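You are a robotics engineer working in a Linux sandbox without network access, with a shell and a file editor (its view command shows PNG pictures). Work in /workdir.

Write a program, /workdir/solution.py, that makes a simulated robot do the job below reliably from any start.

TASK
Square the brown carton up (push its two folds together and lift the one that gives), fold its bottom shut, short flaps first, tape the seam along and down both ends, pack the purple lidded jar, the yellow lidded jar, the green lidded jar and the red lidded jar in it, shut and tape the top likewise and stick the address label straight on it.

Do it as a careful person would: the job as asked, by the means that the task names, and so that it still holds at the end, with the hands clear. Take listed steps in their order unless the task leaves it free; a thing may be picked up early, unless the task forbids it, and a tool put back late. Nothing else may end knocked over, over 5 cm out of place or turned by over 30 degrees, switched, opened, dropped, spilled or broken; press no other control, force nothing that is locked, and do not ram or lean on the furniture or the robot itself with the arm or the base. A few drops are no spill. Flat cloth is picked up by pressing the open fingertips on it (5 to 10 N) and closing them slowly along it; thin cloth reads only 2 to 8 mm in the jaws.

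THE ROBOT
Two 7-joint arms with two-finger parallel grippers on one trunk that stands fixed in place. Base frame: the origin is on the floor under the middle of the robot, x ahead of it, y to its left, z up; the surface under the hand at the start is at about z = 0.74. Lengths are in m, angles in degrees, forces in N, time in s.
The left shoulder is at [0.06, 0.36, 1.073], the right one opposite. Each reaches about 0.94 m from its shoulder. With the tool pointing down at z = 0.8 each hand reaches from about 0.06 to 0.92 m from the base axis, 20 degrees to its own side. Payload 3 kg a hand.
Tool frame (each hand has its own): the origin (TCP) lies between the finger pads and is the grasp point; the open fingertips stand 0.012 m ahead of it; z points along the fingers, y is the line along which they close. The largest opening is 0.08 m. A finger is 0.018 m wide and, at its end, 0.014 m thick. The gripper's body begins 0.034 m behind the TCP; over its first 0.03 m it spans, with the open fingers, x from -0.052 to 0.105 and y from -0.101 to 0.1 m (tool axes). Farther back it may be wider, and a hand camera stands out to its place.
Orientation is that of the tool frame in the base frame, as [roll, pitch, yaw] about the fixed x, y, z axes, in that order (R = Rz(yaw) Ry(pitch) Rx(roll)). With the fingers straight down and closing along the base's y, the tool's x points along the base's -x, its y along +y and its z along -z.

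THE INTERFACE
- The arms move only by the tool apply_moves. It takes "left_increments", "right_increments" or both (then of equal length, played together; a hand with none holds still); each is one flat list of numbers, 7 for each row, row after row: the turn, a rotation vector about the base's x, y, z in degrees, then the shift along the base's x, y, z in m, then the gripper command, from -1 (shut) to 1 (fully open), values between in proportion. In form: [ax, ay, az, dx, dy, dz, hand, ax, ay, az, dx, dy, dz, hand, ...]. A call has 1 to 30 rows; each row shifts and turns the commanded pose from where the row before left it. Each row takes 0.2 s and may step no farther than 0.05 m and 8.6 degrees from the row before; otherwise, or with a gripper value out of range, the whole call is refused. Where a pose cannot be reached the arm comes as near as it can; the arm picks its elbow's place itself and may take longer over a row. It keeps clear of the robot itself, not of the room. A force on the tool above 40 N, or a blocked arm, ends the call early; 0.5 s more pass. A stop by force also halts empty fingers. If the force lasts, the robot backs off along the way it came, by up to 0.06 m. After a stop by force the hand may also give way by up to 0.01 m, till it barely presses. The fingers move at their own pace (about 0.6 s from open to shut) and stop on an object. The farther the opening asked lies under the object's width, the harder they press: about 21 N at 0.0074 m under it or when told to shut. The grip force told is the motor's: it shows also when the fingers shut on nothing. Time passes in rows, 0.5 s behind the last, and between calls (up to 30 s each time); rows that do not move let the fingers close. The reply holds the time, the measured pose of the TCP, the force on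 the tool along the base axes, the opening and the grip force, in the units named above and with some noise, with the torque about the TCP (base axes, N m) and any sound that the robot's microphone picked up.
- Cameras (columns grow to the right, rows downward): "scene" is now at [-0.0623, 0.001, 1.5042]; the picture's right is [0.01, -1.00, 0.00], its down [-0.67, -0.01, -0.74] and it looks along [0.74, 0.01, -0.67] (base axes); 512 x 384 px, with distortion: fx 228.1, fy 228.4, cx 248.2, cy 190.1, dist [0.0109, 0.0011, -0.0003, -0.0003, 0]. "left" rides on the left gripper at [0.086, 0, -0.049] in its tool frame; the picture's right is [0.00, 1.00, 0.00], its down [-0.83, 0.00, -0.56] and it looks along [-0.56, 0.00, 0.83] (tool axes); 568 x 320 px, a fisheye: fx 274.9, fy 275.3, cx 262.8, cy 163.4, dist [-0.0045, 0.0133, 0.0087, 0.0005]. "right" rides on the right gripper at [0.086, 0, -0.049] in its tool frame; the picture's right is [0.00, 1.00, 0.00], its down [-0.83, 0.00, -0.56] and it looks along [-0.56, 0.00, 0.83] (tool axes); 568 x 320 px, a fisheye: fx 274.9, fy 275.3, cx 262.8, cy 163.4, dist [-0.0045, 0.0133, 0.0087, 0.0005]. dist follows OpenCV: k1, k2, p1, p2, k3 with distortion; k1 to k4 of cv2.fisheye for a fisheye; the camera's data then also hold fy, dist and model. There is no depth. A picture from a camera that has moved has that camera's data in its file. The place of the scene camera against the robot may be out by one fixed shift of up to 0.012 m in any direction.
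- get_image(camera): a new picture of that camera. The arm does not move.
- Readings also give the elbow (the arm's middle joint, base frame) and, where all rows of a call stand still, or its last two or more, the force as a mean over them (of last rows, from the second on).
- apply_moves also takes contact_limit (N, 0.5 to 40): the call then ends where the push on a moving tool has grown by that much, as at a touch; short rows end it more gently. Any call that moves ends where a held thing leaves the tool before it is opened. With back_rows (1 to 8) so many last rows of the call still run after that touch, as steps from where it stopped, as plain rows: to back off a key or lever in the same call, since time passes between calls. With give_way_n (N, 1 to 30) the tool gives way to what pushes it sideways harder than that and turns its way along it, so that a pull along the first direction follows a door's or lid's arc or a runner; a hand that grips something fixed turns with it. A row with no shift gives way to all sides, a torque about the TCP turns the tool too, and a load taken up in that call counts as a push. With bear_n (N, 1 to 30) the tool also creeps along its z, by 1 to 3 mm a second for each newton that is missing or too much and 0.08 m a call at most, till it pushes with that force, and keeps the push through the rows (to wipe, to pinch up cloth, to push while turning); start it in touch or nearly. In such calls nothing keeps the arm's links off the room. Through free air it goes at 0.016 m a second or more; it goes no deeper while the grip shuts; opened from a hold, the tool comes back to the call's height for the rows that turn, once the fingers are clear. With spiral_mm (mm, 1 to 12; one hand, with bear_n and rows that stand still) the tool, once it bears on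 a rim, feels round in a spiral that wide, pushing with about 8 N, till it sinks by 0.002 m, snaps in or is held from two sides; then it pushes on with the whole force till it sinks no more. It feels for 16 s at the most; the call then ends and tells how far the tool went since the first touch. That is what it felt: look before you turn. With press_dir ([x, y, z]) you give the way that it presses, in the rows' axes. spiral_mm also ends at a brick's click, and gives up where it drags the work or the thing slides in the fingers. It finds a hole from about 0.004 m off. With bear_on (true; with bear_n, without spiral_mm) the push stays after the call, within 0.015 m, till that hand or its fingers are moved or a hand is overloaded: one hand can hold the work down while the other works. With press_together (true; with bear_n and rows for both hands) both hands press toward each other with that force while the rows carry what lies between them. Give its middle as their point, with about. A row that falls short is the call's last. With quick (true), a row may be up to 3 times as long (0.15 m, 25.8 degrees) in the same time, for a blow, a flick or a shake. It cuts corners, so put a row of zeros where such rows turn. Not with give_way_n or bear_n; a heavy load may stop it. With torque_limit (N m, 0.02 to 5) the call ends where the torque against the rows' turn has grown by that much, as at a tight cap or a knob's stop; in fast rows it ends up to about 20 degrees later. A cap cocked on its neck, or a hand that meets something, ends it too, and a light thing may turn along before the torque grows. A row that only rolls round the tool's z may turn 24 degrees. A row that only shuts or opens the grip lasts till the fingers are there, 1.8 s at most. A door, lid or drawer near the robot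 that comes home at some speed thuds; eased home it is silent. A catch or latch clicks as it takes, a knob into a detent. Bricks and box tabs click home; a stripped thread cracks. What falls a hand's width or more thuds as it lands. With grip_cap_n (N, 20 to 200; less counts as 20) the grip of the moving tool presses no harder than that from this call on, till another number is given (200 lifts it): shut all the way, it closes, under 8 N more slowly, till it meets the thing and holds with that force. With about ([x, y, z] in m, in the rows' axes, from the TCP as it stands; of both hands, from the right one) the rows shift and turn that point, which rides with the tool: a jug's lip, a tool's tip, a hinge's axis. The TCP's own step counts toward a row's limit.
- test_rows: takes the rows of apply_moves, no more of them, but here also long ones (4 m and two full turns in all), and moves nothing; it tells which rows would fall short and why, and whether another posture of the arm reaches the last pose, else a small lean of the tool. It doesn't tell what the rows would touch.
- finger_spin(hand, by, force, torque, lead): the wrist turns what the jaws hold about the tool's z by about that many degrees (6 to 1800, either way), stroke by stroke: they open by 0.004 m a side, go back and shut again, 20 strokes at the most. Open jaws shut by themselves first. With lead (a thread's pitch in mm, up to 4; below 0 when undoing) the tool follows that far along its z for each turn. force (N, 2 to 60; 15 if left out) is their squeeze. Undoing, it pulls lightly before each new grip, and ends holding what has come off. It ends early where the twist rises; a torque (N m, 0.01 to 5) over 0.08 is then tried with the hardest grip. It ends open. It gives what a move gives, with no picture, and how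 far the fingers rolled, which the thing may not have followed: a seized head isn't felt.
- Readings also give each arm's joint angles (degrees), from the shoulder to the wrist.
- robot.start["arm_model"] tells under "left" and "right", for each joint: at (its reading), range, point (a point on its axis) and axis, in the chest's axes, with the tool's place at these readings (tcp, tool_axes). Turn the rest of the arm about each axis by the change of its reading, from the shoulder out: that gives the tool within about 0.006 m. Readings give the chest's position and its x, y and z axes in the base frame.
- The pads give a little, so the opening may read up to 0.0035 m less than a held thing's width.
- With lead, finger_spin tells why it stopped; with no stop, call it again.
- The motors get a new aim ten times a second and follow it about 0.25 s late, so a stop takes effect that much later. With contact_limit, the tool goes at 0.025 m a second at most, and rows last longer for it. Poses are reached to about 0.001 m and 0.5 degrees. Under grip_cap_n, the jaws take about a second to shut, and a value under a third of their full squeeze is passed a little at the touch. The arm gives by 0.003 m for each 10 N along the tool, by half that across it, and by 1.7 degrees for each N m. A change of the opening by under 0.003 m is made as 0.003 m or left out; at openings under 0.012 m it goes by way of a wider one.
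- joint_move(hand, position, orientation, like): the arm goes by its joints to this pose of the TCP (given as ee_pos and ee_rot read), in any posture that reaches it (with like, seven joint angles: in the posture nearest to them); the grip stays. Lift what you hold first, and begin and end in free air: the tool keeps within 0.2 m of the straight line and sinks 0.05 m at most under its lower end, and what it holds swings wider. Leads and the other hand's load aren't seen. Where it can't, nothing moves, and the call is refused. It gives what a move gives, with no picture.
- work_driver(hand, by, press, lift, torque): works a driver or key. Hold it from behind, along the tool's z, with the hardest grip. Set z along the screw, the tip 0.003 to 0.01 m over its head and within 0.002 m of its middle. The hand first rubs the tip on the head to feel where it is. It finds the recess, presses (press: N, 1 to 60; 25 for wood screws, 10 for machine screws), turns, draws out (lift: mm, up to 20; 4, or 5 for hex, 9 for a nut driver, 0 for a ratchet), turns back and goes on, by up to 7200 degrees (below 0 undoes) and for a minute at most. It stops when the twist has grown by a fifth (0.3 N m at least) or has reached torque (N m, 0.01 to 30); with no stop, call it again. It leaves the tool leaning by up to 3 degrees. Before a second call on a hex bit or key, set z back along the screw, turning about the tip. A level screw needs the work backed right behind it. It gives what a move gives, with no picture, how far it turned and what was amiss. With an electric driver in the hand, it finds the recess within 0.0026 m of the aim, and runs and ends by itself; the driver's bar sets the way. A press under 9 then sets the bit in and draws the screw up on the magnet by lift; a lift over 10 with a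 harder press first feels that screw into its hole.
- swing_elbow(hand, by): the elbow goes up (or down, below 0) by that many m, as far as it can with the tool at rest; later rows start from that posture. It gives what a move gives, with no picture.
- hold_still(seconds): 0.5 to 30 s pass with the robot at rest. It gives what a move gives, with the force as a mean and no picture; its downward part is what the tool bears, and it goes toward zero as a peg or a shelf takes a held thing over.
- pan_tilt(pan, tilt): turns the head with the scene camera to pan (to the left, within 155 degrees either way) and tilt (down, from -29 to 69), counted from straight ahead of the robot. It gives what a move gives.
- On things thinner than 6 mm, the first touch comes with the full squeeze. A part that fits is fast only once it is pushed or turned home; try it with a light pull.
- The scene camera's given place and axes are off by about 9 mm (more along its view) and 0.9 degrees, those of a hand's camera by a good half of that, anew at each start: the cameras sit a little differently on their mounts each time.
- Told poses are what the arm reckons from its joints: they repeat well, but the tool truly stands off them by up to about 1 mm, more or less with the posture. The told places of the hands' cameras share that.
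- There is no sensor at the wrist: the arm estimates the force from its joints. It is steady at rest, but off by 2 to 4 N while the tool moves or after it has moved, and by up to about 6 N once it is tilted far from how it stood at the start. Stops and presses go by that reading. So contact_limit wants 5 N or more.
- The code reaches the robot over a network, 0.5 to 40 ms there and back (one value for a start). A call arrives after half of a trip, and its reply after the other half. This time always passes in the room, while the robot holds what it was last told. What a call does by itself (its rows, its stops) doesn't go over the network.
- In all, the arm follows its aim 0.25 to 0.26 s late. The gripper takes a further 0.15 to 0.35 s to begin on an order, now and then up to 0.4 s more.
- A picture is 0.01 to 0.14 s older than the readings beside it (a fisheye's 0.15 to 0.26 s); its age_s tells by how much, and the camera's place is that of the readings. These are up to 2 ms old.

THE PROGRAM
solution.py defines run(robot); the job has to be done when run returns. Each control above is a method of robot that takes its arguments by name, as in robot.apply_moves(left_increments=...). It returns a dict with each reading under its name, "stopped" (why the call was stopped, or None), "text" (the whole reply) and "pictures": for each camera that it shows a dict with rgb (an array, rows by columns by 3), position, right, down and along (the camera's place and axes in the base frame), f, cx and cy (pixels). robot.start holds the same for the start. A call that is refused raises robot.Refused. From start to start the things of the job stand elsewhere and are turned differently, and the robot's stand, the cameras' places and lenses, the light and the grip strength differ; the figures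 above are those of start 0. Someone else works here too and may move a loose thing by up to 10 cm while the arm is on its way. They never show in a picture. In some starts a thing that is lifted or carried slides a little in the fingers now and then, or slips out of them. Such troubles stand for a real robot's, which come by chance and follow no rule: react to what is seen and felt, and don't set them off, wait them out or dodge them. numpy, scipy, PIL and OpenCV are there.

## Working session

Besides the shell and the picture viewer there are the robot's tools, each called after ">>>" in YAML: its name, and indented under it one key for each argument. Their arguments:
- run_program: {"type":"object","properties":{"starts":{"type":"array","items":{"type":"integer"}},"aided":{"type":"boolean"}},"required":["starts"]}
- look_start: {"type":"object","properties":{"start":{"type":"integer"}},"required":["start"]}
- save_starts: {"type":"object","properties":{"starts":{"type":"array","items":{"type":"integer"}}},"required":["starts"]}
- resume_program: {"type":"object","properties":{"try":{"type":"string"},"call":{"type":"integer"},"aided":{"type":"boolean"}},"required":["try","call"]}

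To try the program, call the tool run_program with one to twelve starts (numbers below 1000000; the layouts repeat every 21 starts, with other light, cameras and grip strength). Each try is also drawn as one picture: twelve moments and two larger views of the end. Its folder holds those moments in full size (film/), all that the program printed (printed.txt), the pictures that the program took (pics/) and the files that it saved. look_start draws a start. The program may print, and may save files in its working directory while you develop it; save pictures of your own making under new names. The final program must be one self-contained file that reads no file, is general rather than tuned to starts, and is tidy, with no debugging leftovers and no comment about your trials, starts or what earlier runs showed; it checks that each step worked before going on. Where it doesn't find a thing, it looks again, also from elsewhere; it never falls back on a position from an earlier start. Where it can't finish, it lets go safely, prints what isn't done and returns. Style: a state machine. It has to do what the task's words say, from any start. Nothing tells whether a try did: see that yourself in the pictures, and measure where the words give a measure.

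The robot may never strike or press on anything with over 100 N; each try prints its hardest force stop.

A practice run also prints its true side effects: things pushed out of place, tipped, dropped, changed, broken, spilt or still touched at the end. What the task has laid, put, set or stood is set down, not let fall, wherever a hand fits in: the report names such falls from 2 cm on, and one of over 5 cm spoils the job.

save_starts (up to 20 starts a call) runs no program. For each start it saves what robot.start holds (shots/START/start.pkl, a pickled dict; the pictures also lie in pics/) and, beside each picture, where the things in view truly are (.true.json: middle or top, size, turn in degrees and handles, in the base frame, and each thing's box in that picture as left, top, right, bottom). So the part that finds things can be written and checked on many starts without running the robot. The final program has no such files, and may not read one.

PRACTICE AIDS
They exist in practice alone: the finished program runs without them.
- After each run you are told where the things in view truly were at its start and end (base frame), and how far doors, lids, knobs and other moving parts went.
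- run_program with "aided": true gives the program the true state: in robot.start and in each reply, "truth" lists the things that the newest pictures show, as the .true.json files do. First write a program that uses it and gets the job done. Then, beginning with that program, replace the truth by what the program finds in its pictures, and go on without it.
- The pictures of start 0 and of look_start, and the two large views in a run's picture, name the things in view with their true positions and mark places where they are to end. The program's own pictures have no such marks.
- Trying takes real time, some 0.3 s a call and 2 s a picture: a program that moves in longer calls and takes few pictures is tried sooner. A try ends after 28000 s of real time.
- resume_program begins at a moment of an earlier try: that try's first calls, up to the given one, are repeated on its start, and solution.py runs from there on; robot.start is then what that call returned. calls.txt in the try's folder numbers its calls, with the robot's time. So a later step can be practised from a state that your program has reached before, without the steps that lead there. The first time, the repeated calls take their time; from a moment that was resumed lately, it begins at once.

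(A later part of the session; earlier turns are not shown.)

```bash
cd /workdir && wc -l src/*.py && ls runs | tail -12
```

```text
Run 057: long replays on start 0 can diverge (random slips). Label pinch at pitch 42 w/ raise 20mm OK (use swing like=(-50,57,58,108,-135,25,10)).
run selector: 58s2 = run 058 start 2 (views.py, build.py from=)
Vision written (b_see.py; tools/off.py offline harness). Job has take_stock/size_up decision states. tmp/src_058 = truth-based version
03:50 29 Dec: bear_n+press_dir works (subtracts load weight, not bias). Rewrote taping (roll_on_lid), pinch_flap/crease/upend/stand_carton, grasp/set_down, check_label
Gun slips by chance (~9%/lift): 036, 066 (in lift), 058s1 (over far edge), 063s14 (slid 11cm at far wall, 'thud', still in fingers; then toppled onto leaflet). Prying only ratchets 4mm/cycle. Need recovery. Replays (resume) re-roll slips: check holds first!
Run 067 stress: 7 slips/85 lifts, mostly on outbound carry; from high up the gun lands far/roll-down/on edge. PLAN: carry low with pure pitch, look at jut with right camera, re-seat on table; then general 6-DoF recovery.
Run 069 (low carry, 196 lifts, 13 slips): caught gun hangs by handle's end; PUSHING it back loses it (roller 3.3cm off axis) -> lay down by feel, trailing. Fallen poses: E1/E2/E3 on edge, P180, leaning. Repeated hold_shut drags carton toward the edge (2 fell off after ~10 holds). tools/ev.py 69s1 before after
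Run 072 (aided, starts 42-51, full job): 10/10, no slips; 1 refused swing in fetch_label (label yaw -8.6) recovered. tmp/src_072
   356 src/a_base.py
   575 src/b_see.py
   962 src/c_job.py
   283 src/dev.py
  2176 total
091_start4
091_start64
091_start65
091_start8
092_start0
092_start1
092_start11
092_start14
092_start58
092_start60
092_start62
092_start66
```

```bash
cd /workdir && sed -n 1,470p src/c_job.py
```

```text
# ---------------------------------------------------------------- the job

# Where the carton stands, bottom up and upright, so that the tape gun gets past the label feeder and to both ends
# of the seam: its middle's distance from the table's front edge, its y and the seam's heading.
WORK_SPOT = {False: (0.103, -0.024, -6.0), True: (0.09, -0.033, -4.0)}
BERTHS = ((0.1, 0.06, -4.0), (0.093, -0.22, -4.0))      # where it is slid to make room for taking up a fallen gun
OVERHEAD = 1.05         # the TCP clears all things at this height
SQUARE = 72.0           # walls that rest at this angle are pushed square by their flaps

GUN_DROOP = 16.0        # the gun sags in the fingers by this angle when it is lifted
GUN_TOOL = rot(Y, -GUN_DROOP) @ DOWN    # the tool's orientation in the gun's axes
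ROLLER_PUSH = 7.5       # the tape sticks under this force
AT_WALL = HALF_LENGTH + CARD / 2 + ROLLER_RADIUS    # where the roller touches an end wall
# How far ahead of its resting place and how high the handle's end goes while the gun's nose trails on the table.
TRAIL = ((0.2, 0.335), (0.08, 0.305), (-0.01, 0.277), (-0.09, 0.22), (-0.12, 0.16), (-0.09, 0.09), (0, 0.03))

JAR_PINCH = 0.013       # the fingers take this much of a lid, so that the hand stays above the carton's rim
LID_HOLD = 0.024        # a fallen jar is held this far from its middle,
LID_LEAN = 15.0         # with the hand leaning toward its lid
JAR_PLACES = dict(zip(JARS, ((-0.04, -0.031), (-0.04, 0.031), (0.033, -0.031), (0.033, 0.031))))
RIGHT_ASIDE = (vec(0.55, -0.33, 1.0), DOWN)

LABEL_PINCH = 0.014
LABEL_PLACE = (-0.004, -0.028)

# Where the hands look from, as x, y, z and a turn about the vertical, and the middle and reach of their searches.
SURVEY = ((0.52, 0.3, 1.03, 0), (0.62, 0.24, 0.93, 70), (0.56, 0.33, 0.88, 0), (0.62, 0.42, 0.93, -70),
          (0.6, 0.2, 1.03, -20))
GUN_VIEWS = ((0.6, -0.42, 1.0, 0), (0.66, -0.45, 1.08, 40), (0.47, -0.4, 1.08, 0))
STRAY_VIEWS = {"left": ((0.62, 0.06, 1.12, 0), (0.77, 0.12, 1.08, -70), (0.7, 0.25, 1.1, -90), (0.5, 0.32, 1.08, -30)),
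               "right": (*GUN_VIEWS[1:], (0.72, -0.26, 1.1, 0), (0.8, -0.3, 1.1, 90))}
JAR_VIEWS = ((0.68, 0.24, 0.98, 0), (0.6, 0.4, 1.0, 0), (0.7, 0.3, 1.06, -50), (0.66, 0.1, 1.06, 0))
LABEL_VIEWS = ((0.66, -0.29, 0.98, 0), (0.66, -0.36, 1.06, 0), (0.7, -0.2, 1.06, 0))
JAR_AREA = (vec(0.76, 0.29, 0), 0.28)
FEEDER_ROOM = vec(0.079, 0.066, FEEDER_TOP + 0.003 - TABLE)      # half of the box around the feeder and its label
LABEL_AREA = (vec(0.82, -0.29, FEEDER_TOP), 0.15)

# Joint angles that tell joint_move which of the arm's postures to take.
PLAIN_POSTURE = {"left": (-20, 15, 0, 110, 0, 55, -20), "right": (10, 15, 0, 110, 0, 55, 10)}
CLASP_POSTURE = {"left": (10, 52, 12, 86, 61, 62, -130), "right": (-11, 33, 21, 121, 90, 43, -148)}
PINCH_POSTURE = (65, 54, -7, 116, -118, 80, 84)
JAR_POSTURE = (-4, 40, 1, 119, 96, 71, 21)
LABEL_POSTURE = (-50, 57, 58, 108, -135, 25, 10)

PATIENCE = {"take_stock": 36, "recover": 12, "seize_gun": 18, "slide_carton": 9}     # visits to a state per stage of the job

Load = collections.namedtuple("Load", "name hand width origin")


def looking(x, y, z, turn):
    return vec(x, y, z), rot(Z, turn) @ DOWN


class Job:
    """The state machine: each state is a method that does one step and names the next state."""

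    def __init__(self, robot):
        self.arms = Arms(robot)
        self.eyes = Eyes(self.arms)
        self.state, self.visits = "survey", collections.Counter()
        self.edge = self.flat = self.carton = None
        self.gun = self.gun_home = self.gun_grasp = self.berth = self.load = self.jar_foot = None
        self.jut = self.hanging = 0.0
        self.gun_astray = self.taped = self.labelled = False
        self.packed, self.misses = [], collections.Counter()

    def work(self):
        while self.state != "done":
            try:
                self.state = self.step()
            except Setback as trouble:
                print(f"Setback in {self.state}: {trouble}")
                self.state = "done" if self.state == "give_up" else "recover"

    def step(self):
        stage = (self.state, self.carton is not None and self.carton.upright, len(self.packed))
        self.visits[stage] += 1
        if self.visits[stage] > PATIENCE.get(self.state, 6):
            return "give_up"
        return getattr(self, self.state)()

    def recover(self):
        """Goes on with what a hand still holds, or else clears the hands and looks at how things stand."""
        arms, load = self.arms, self.load
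        arms.wait(1)
        if load is None or not arms.holds(load.hand, load.width):
            self.load = None
            self.withdraw()
            return "take_stock" if self.carton else "size_up" if self.edge else "survey"
        with contextlib.suppress(Setback):
            arms.move(load.hand, arms.shifted(load.hand, 0.12 * Z), step=0.015)
        if load.name.split()[0] in JARS:
            arms.go(left=(vec(0.6, 0.25, 0.98),), step=0.025)
            self.hover("right")
            arms.go(right=RIGHT_ASIDE)
            return "put_jar"
        return {"carton": "stand_carton", "fallen jar": "stand_jar", "tape gun": "return_gun",
                "stray gun": "bring_gun"}[load.name]

    def withdraw(self):
        arms = self.arms
        arms.both(lambda h: [(None, None, min(OPEN, opening(arms.gap(h) + 0.012)))] * 4)
        for hand in HANDS:
            position, tool = arms.aim[hand]
            clear = position - 0.04 * tool[:, 2]
            if position[2] < OVERHEAD - 0.03:
                with contextlib.suppress(Setback):      # a stretched arm rises as far as it can
                    arms.move(hand, [(clear,), (level(clear, OVERHEAD),)], step=0.02)
        for hand in HANDS:
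            arms.swing(hand, vec(0.52, SIDE[hand] * 0.3, OVERHEAD), DOWN, PLAIN_POSTURE[hand])

    def give_up(self):
        upright = self.carton is not None and self.carton.upright
        steps = {"squaring the carton up": self.carton is not None,
                 "shutting and taping the bottom": upright or self.taped,
                 **{f"packing the {colour} jar": colour in self.packed for colour in JARS},
                 "shutting and taping the top": upright and self.taped,
                 "putting the tape gun back": not self.gun_astray,
                 "sticking the label on straight": self.labelled}
        print("Not done: " + "; ".join(step for step, done in steps.items() if not done))
        if self.load:
            hand, (position, tool) = self.load.hand, self.load.origin
            self.arms.move(hand, [(position + 0.15 * Z, tool), (position + 0.02 * Z,)], step=0.02)
            self.set_down(position)
        self.withdraw()
        return "done"

    # ---- holding

    def grasp(self, name, hand, width):
        """Shuts the hand on a thing and lifts it a little, to see that it holds."""
        arms = self.arms
        arms.set_grip(hand, SHUT)
        if not arms.holds(hand, width):
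            raise Setback(f"the fingers have not taken the {name}")
        self.load = Load(name, hand, width, arms.aim[hand])
        arms.move(hand, arms.shifted(hand, 0.03 * Z), step=0.01)

    def set_down(self, place):
        """Lowers the load till it is there or stands on something, and lets it go."""
        _, hand, width, _ = self.load
        self.arms.move(hand, (place,), step=0.004, contact_limit=12)
        self.load = None
        self.arms.set_grip(hand, opening(min(0.06, width + 0.026)))

    # ---- looking

    def survey(self):
        """Shows each hand's camera its side of the table from several sides, to learn how it truly sits."""
        arms, views = self.arms, {h: [] for h in HANDS}
        for x, y, z, turn in SURVEY:
            arms.both(lambda h: (vec(x, SIDE[h] * y - 0.03, z), rot(Z, SIDE[h] * turn) @ DOWN, OPEN))
            for view, hand in zip(self.eyes.shoot(*HANDS), HANDS):
                views[hand].append(view)
        if not all(self.eyes.calibrate(hand, views[hand]) for hand in HANDS):
            raise Setback("the pictures of the table do not agree")
        self.edge = self.eyes.table_edge(views["left"] + views["right"])
        self.flat = Flat(vec(self.edge + 0.17, 0.01, 0), 0.0)
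        return "size_up"

    def find(self, name, finder, *viewpoints):
        """Looks from one viewpoint after the other, each the poses of one or both hands, till the thing is seen."""
        arms = self.arms
        for poses in viewpoints:
            with contextlib.suppress(FellShort):    # a look from nearby does as well
                arms.go(**{h: [(level(arms.aim[h][0], max(position[2], arms.aim[h][0][2])),), (position, tool, OPEN)]
                           for h, (position, tool) in poses.items()})
            found = finder(self.eyes.shoot(*poses))
            for hand in poses:
                arms.realign(hand)
            if found is not None:
                return found
        raise Setback(f"the {name} is not to be seen")

    def scan(self, name, finder, hand, spots):
        return self.find(name, finder, *({hand: looking(*spot)} for spot in spots))

    def size_up(self):
        """Looks at the lying carton and names the step that is due."""
        guess = self.flat
        self.flat = flat = self.find(
            "flat carton", lambda views: self.eyes.flat(views, guess),
            *({h: (guess.at(-0.04, SIDE[h] * 0.13 - 0.06, z), leaning(heading(SIDE[h] * turn), 0)) for h in HANDS}
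              for z, turn in ((0.97, 110), (1.08, 130))))
        off = np.abs(flat.middle - self.at_edge().middle)
        if flat.angle < 14:
            return "square_up" if off.max() < 0.013 and abs(flat.yaw) < 5 else "draw_near"
        return "pinch_flap" if off[0] < 0.025 and off[1] < 0.06 and abs(flat.yaw) < 12 else "draw_near"

    def hover(self, *hands):
        """Raises the hands beside the standing carton, their cameras toward it, and finds it."""
        for _ in range(3):
            guess = self.carton
            self.carton = self.find(
                "carton", lambda views: self.eyes.carton(views, guess),
                *({h: (guess.at(-0.03, SIDE[h] * aside, z), leaning(SIDE[h] * guess.v, lean)) for h in hands}
                  for aside, z, lean in ((0.09, 0.14, 5), (0.14, 0.22, 0))))
            if np.linalg.norm(self.carton.lid - guess.lid) < 0.03:
                break
        return self.carton

    def take_stock(self):
        """Looks at the standing carton and names the step that is due."""
        carton = self.hover(*HANDS)
        long, short = ([carton.flaps[flap] for flap in pair.values()] for pair in (LONG_FLAP, SHORT_FLAP))
        if self.gun_astray:
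            return "seize_gun"
        self.berth = spot = self.on_work_spot(carton.upright)
        if min(long) > FOLDED and (np.abs(carton.lid - spot.lid).max() > 0.025 or abs(carton.yaw - spot.yaw) > 9):
            return "slide_carton"
        if self.taped:
            return "fetch_label" if carton.upright else "turn_over"
        if carton.shut:
            return "check_tape"
        if carton.upright and len(self.packed) < len(JARS):
            if max(long + short) > SPLAYED:
                return "splay_long" if max(long) > SPLAYED else "splay_short"
            self.packed = [colour for colour in JARS if self.eyes.in_carton(self.eyes.latest, colour, carton)]
            if len(self.packed) < len(JARS):
                return "take_jar"
        if min(long) > FOLDED:
            return "hold_shut"
        if min(short) > FOLDED:
            return "fold_long"
        if max(long) > SPLAYED:
            return "splay_long"
        return "raise_short" if min(short) < -FOLDED else "fold_short"

    def expect(self, flaps, angle):
        self.carton.flaps.update(dict.fromkeys(flaps.values(), angle))
        return "take_stock"

    # ---- squaring up

    def at_edge(self, angle=2.0):
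        return Flat(vec(self.edge + 0.06, 0, 0), 0.0, angle)

    def on_work_spot(self, upright, spot=None):
        inset, y, yaw = spot or WORK_SPOT[upright]
        return Carton(vec(self.edge + inset, y, 0), yaw, upright)

    def draw_near(self):
        """Slides the lying carton square to the table's edge, till its bottom flaps overhang it."""
        arms, flat, goal = self.arms, self.flat, self.at_edge(self.flat.angle)
        angle = flat.angle if flat.angle > 45 else 2.0
        spot, top = (-0.01, -0.015 - 0.07 * cosd(angle)), TABLE + 2 * CARD + 0.14 * sind(angle) + TIP
        arms.go(left=(vec(0.6, 0.25, 0.97),),
                right=[(flat.at(*spot, top + 0.1), flat.turn @ DOWN, OPEN), (flat.at(*spot, top + 0.011),)])
        arms.go(right=(flat.at(*spot, top - 0.006),), step=0.005)
        arms.go(right=(goal.at(*spot, top - 0.006), DOWN), step=0.015, turn=3)
        self.flat = goal
        return "size_up"

    def square_up(self):
        """Pushes the two folds together and lifts the right one, which gives."""
        arms, flat = self.arms, self.flat

        def left_tip(lean, squeeze):
            tool = flat.turn @ rot(X, -lean) @ DOWN
            return flat.at(0, 0.1237 - squeeze, TABLE - 0.0002) - tool @ vec(0, FINGER_THICK, TIP), tool

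        def right_tip(angle, squeeze):
            height = TABLE + TIP + 0.0013 + 0.14 * (sind(angle) - 0.035)
            return flat.at(0, -0.109 - 0.14 * cosd(angle) + squeeze, height), flat.turn @ DOWN

        arms.go(left=(flat.at(0, 0.125, 0.8), flat.turn @ DOWN, SHUT),
                right=(flat.at(0, -0.265, 0.8), flat.turn @ DOWN, SHUT))
        for left, right, step in ((0.762, 0.762, 0.02), (0.7545, 0.7545, 0.003), (0.7515, 0.7533, 0.001)):
            arms.go(left=(flat.at(0, 0.12, left),), right=(flat.at(0, -0.26, right),), step=step)
        squeeze = 0.0
        for _ in range(12):
            arms.go(left=left_tip(0, squeeze), right=right_tip(2, squeeze), step=0.004)
            push = (arms.force("left") - arms.force("right")) @ flat.turn[:, 1] / 2
            if push > 26:
                break
            squeeze += min(0.005, (29 - push) / 4000)
        for angle, lean, share in ((6, 0, 1), (12, 0, 1), (20, 0, 0.8), (30, 12, 0.5), (42, 19, 0.4), (55, 24, 0.35)):
            arms.go(left=left_tip(lean, squeeze * share), right=right_tip(angle, squeeze * share), step=0.005, turn=2)
        arms.wait(3)
        arms.go(right=[right_tip(angle, 0) for angle in (50, 40, 30, 22)], step=0.01)
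        arms.go(left=arms.shifted("left", flat.turn @ vec(0, 0.02, 0.01)),
                right=arms.shifted("right", flat.turn @ vec(0, -0.03, 0)))
        flat.angle = 22.0
        return "size_up"

    def pinch_flap(self):
        """Takes the carton by its lowest flap, where that overhangs the table."""
        arms, flat = self.arms, self.flat
        pinch, back = flat.at(-0.1055, -0.015, TABLE + CARD / 2), -flat.turn[:, 0]
        arms.go(left=(vec(0.45, 0.1, 0.95), DOWN, opening(0.016)), right=(flat.at(-0.05, -0.28, 0.95), DOWN))
        arms.swing("left", pinch + 0.06 * back + 0.03 * Z, flat.turn @ frame(X, Y), PINCH_POSTURE)
        arms.go(left=(pinch + 0.04 * back,))
        arms.go(left=(pinch,), step=0.015)
        arms.set_grip("left", SHUT)
        if not arms.holds("left", CARD):
            raise Setback("the flap is not between the fingers")
        return "crease" if flat.angle < SQUARE else "upend"

    def crease(self):
        """Bends the walls past square and holds them there, so that they stay square."""
        arms, flat = self.arms, self.flat

        def on_wall(angle):
            if angle < 90:
                return (flat.at(-0.02, -0.112 - 0.14 * cosd(angle), 0.754 + max(0.0, 0.14 * sind(angle) - 0.025)),)
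            return (flat.at(-0.02, -0.110 - 0.11 * cosd(angle), 0.754 + 0.11 * sind(angle) + (angle - 90) / 20000),)

        arms.go(right=[(flat.at(-0.02, -0.27, 0.92), flat.turn @ DOWN, SHUT), (flat.at(-0.02, -0.26, 0.775),)])
        arms.go(right=[on_wall(angle) for angle in (20, 30, 42, 55, 70, 85, 100, 112, 125, 132)], step=0.015)
        arms.wait(25)
        arms.go(right=[on_wall(angle) for angle in (120, 100, 80, 70)], step=0.03)
        flat.angle = 86.0
        flat.angle = self.find("opened carton", lambda views: self.eyes.flat(views, flat),
                               *({"right": (flat.at(-0.04, y, z), leaning(heading(-110), 0))}
                                 for y, z in ((-0.16, 1.05), (-0.25, 1.0)))).angle
        return "crease" if flat.angle < SQUARE else "upend"

    def upend(self):
        """Swings the carton up, till it hangs from the flap."""
        arms, flat = self.arms, self.flat
        pinch, tool = arms.aim["left"]
        ahead, across = flat.turn[:, 0], flat.turn[:, 1]
        arms.go(right=(vec(0.55, -0.44, 1.0), DOWN))
        self.grasp("carton", "left", CARD)
        arms.go(left=[(pinch + 0.06 * sind(a) * ahead + (0.04 + 0.226 * sind(a)) * Z, rot(across, a) @ tool)
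                      for a in range(0, 91, 15)])
        return "stand_carton"

    def stand_carton(self):
        """Stands the carton, bottom up, on the work spot."""
        carton = self.on_work_spot(upright=False)
        place = carton.at(0.007, -HALF_WIDTH, 0.0572)
        self.arms.go(left=(place + 0.04 * Z, frame(-Z, -carton.u)))
        self.arms.go(left=(place + 0.015 * Z,), step=0.01)
        self.carton = carton
        self.set_down(place)
        return "take_stock"

    # ---- flaps

    def press_flaps(self, flaps, angles, radius, face, lean, grip, step=0.015):
        """Takes both hands' fingertips along with their flaps; a pair gives left's and right's value."""
        self.arms.both(lambda h: [self.carton.on_flap(flaps[h], of(h, a), radius, face, of(h, lean)) + (grip,)
                                  for a in angles], step=step)

    def over_flaps(self, goal_of, grip):
        """Brings both hands over their goals beside the flaps, well apart on the way, and lowers them."""
        carton = self.carton

        def path(hand):
            position, tool = goal_of(hand)
            above = level(position, carton.lid[2] + 0.11)
            away = level(position - carton.lid, 0)
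            wide = above + max(0.0, 0.125 - np.linalg.norm(away)) * unit(away)
            return [(wide, tool, grip), (above,)]

        self.arms.both(path)
        self.arms.both(goal_of, step=0.02)

    def bend_out(self, flaps, lean, last_lean, farthest):
        carton = self.carton
        self.over_flaps(lambda h: carton.on_flap(flaps[h], max(0, carton.flaps[flaps[h]]),
                                                 0.055, -1, of(h, lean), 0.005), SHUT)
        for angle, share in ((-20, 0.25), (-45, 0.75), (-70, 1), (-90, 1)):
            self.press_flaps(flaps, (angle + 10, angle), 0.052, -1, between(lean, last_lean, share), SHUT)
        self.press_flaps(flaps, [between((-90, -90), farthest, 0.5), farthest], 0.052, -1, last_lean, SHUT)
        self.arms.wait(8)
        self.press_flaps(flaps, (-90, -70, -45), 0.052, -1, last_lean, SHUT, step=0.02)

    def splay_long(self):
        """Bends the long flaps outward, out of the way of the short ones and of the hand that packs."""
        upright = self.carton.upright
        self.bend_out(LONG_FLAP, (20, 20), (0, 0), (-118, -118) if upright else (-90, -90))
        return self.expect(LONG_FLAP, -70 if upright else -52)

    def splay_short(self):
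        self.bend_out(SHORT_FLAP, (26, 8), (22, 0), (-125, -102))
        return self.expect(SHORT_FLAP, -65)

    def beside(self, flap, lean):
        """Where a finger can come down outside a splayed flap without meeting it."""
        position, tool = self.carton.at_rim(flap, -78, 0.036, lean)
        return position + (0.012 + 0.036 * sind(max(lean, 0))) * self.carton.hinge(flap)[1], tool

    def catch(self, flap, lean, last_lean):
        """The path on which a finger comes from outside against a splayed flap's edge and raises it."""
        return [self.carton.at_rim(flap, angle, lap, between(lean, last_lean, share))
                for angle, lap, share in ((-78, 0.036, 0), (-66, 0.034, 0), (-55, 0.031, 0.15), (-42, 0.027, 0.4),
                                          (-30, 0.023, 0.7), (-15, 0.018, 1))]

    def raise_short(self):
        lean = (20, -14)
        self.over_flaps(lambda h: self.beside(SHORT_FLAP[h], of(h, lean)), SHUT)
        self.arms.both(lambda h: self.catch(SHORT_FLAP[h], of(h, lean), of(h, (24, 4))), step=0.01)
        self.press_flaps(SHORT_FLAP, (0, 20), 0.052, 1, (27, 7), SHUT, step=0.01)
        self.press_flaps(SHORT_FLAP, (35, 50), 0.052, 1, (34, 10), SHUT, step=0.01)
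        self.arms.wait(3)
        self.press_flaps(SHORT_FLAP, (30, 10, -10), 0.055, 1, (28, 6), SHUT)
        return self.expect(SHORT_FLAP, 6)

    def fold_short(self):
        """Open fingers, held square, also push the carton square; the hands lean out to keep the wrists apart."""
        grip = opening(0.06)
        self.over_flaps(lambda h: self.carton.on_flap(SHORT_FLAP[h], min(0, self.carton.flaps[SHORT_FLAP[h]]),
                                                      0.057, 1, of(h, (22, 1)), 0.012), grip)
        for angles, radius, lean in (((10, 20, 33), 0.052, (28, 8)), ((45, 58, 70), 0.05, (37, 13)),
                                     ((82,), 0.048, (39, 15)), ((92, 100), 0.045, (40, 16))):
            self.press_flaps(SHORT_FLAP, angles, radius, 1, lean, grip, step=0.01)
        self.arms.wait(8)
        self.press_flaps(SHORT_FLAP, (75, 50), 0.05, 1, (38, 13), grip, step=0.02)
        return self.expect(SHORT_FLAP, 55)

    def fold_one(self, hand, most_lean):
        arms, carton, flap = self.arms, self.carton, LONG_FLAP[hand]
        start, tool = self.beside(flap, 14)
        arms.move(hand, (level(start, carton.lid[2] + 0.08), tool, SHUT))
        arms.move(hand, (start,), step=0.02)
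        arms.move(hand, self.catch(flap, 14, 14), step=0.01)
        for angle, radius, share in ((0, 0.055, 0.4), (24, 0.05, 0.6), (36, 0.05, 0.72), (50, 0.048, 0.86),
                                     (65, 0.046, 1), (80, 0.045, 1), (90, 0.045, 1)):
            arms.move(hand, carton.on_flap(flap, angle, radius, 1, share * most_lean), step=0.008)

    def fold_long(self):
        """One hand holds both short flaps down while the other folds a long one onto them."""
        arms, carton = self.arms, self.carton
        tool = leaning(-carton.v, 3)
        arms.go(left=(carton.at(0, 0.16, 0.12),), right=(carton.at(0, -0.052, 0.08), tool, OPEN))
        arms.go(right=(carton.at(0, -0.052, 0.001),), step=0.008)
        self.fold_one("left", 38)
        arms.go(right=(carton.at(0, -0.072, 0.07),))
        self.fold_one("right", 34)
        arms.wait(10)
        self.press_flaps(LONG_FLAP, (70, 50), 0.045, 1, 34, SHUT, step=0.02)
        return self.expect(LONG_FLAP, 45)

    # ---- taping

    def press_down(self, hand, force, most):
        """Lowers a hand that is about to touch till it bears down with that force."""
        arms = self.arms
        rest, depth = arms.force(hand)[2], 0.0
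        while depth < most:
            missing = force - (arms.force(hand)[2] - rest)
            if missing < 2:
                return
            stride = min(0.008, missing / 1800)
            depth += stride
            arms.move(hand, arms.shifted(hand, -stride * Z), step=0.004)
        if arms.force(hand)[2] - rest < force / 2:
            raise Setback("nothing is under the hand")

    def hold_shut(self):
        """The left hand presses both long flaps down, a finger on each, and so also holds the carton in place."""
        arms, carton = self.arms, self.carton
        tool = leaning(-carton.u, 20)
        arms.go(left=[(carton.at(-0.06, 0.05, 0.12), None, OPEN), (carton.at(-0.06, 0, 0.085), tool)],
                right=[(carton.at(-0.03, -0.25, 0.14),), (level(vec(0.6, -0.42, 0), 1.0), DOWN)])
        arms.go(left=(carton.at(-0.06, 0, 0.02),), step=0.008)
        self.press_down("left", 20, 0.03)
        return "take_gun"

    def slide_carton(self):
        """Presses both long flaps down and so draws the carton to its berth."""
        arms, carton, berth = self.arms, self.carton, self.berth
        arms.go(left=(vec(0.5, 0.32, 1.08), DOWN),
                right=[(level(carton.lid, OVERHEAD), leaning(-carton.u, 0), OPEN), (carton.at(0, 0, 0.06),)])
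        arms.go(right=(carton.at(0, 0, 0.02),), step=0.008)
        self.press_down("right", 16, 0.03)
```

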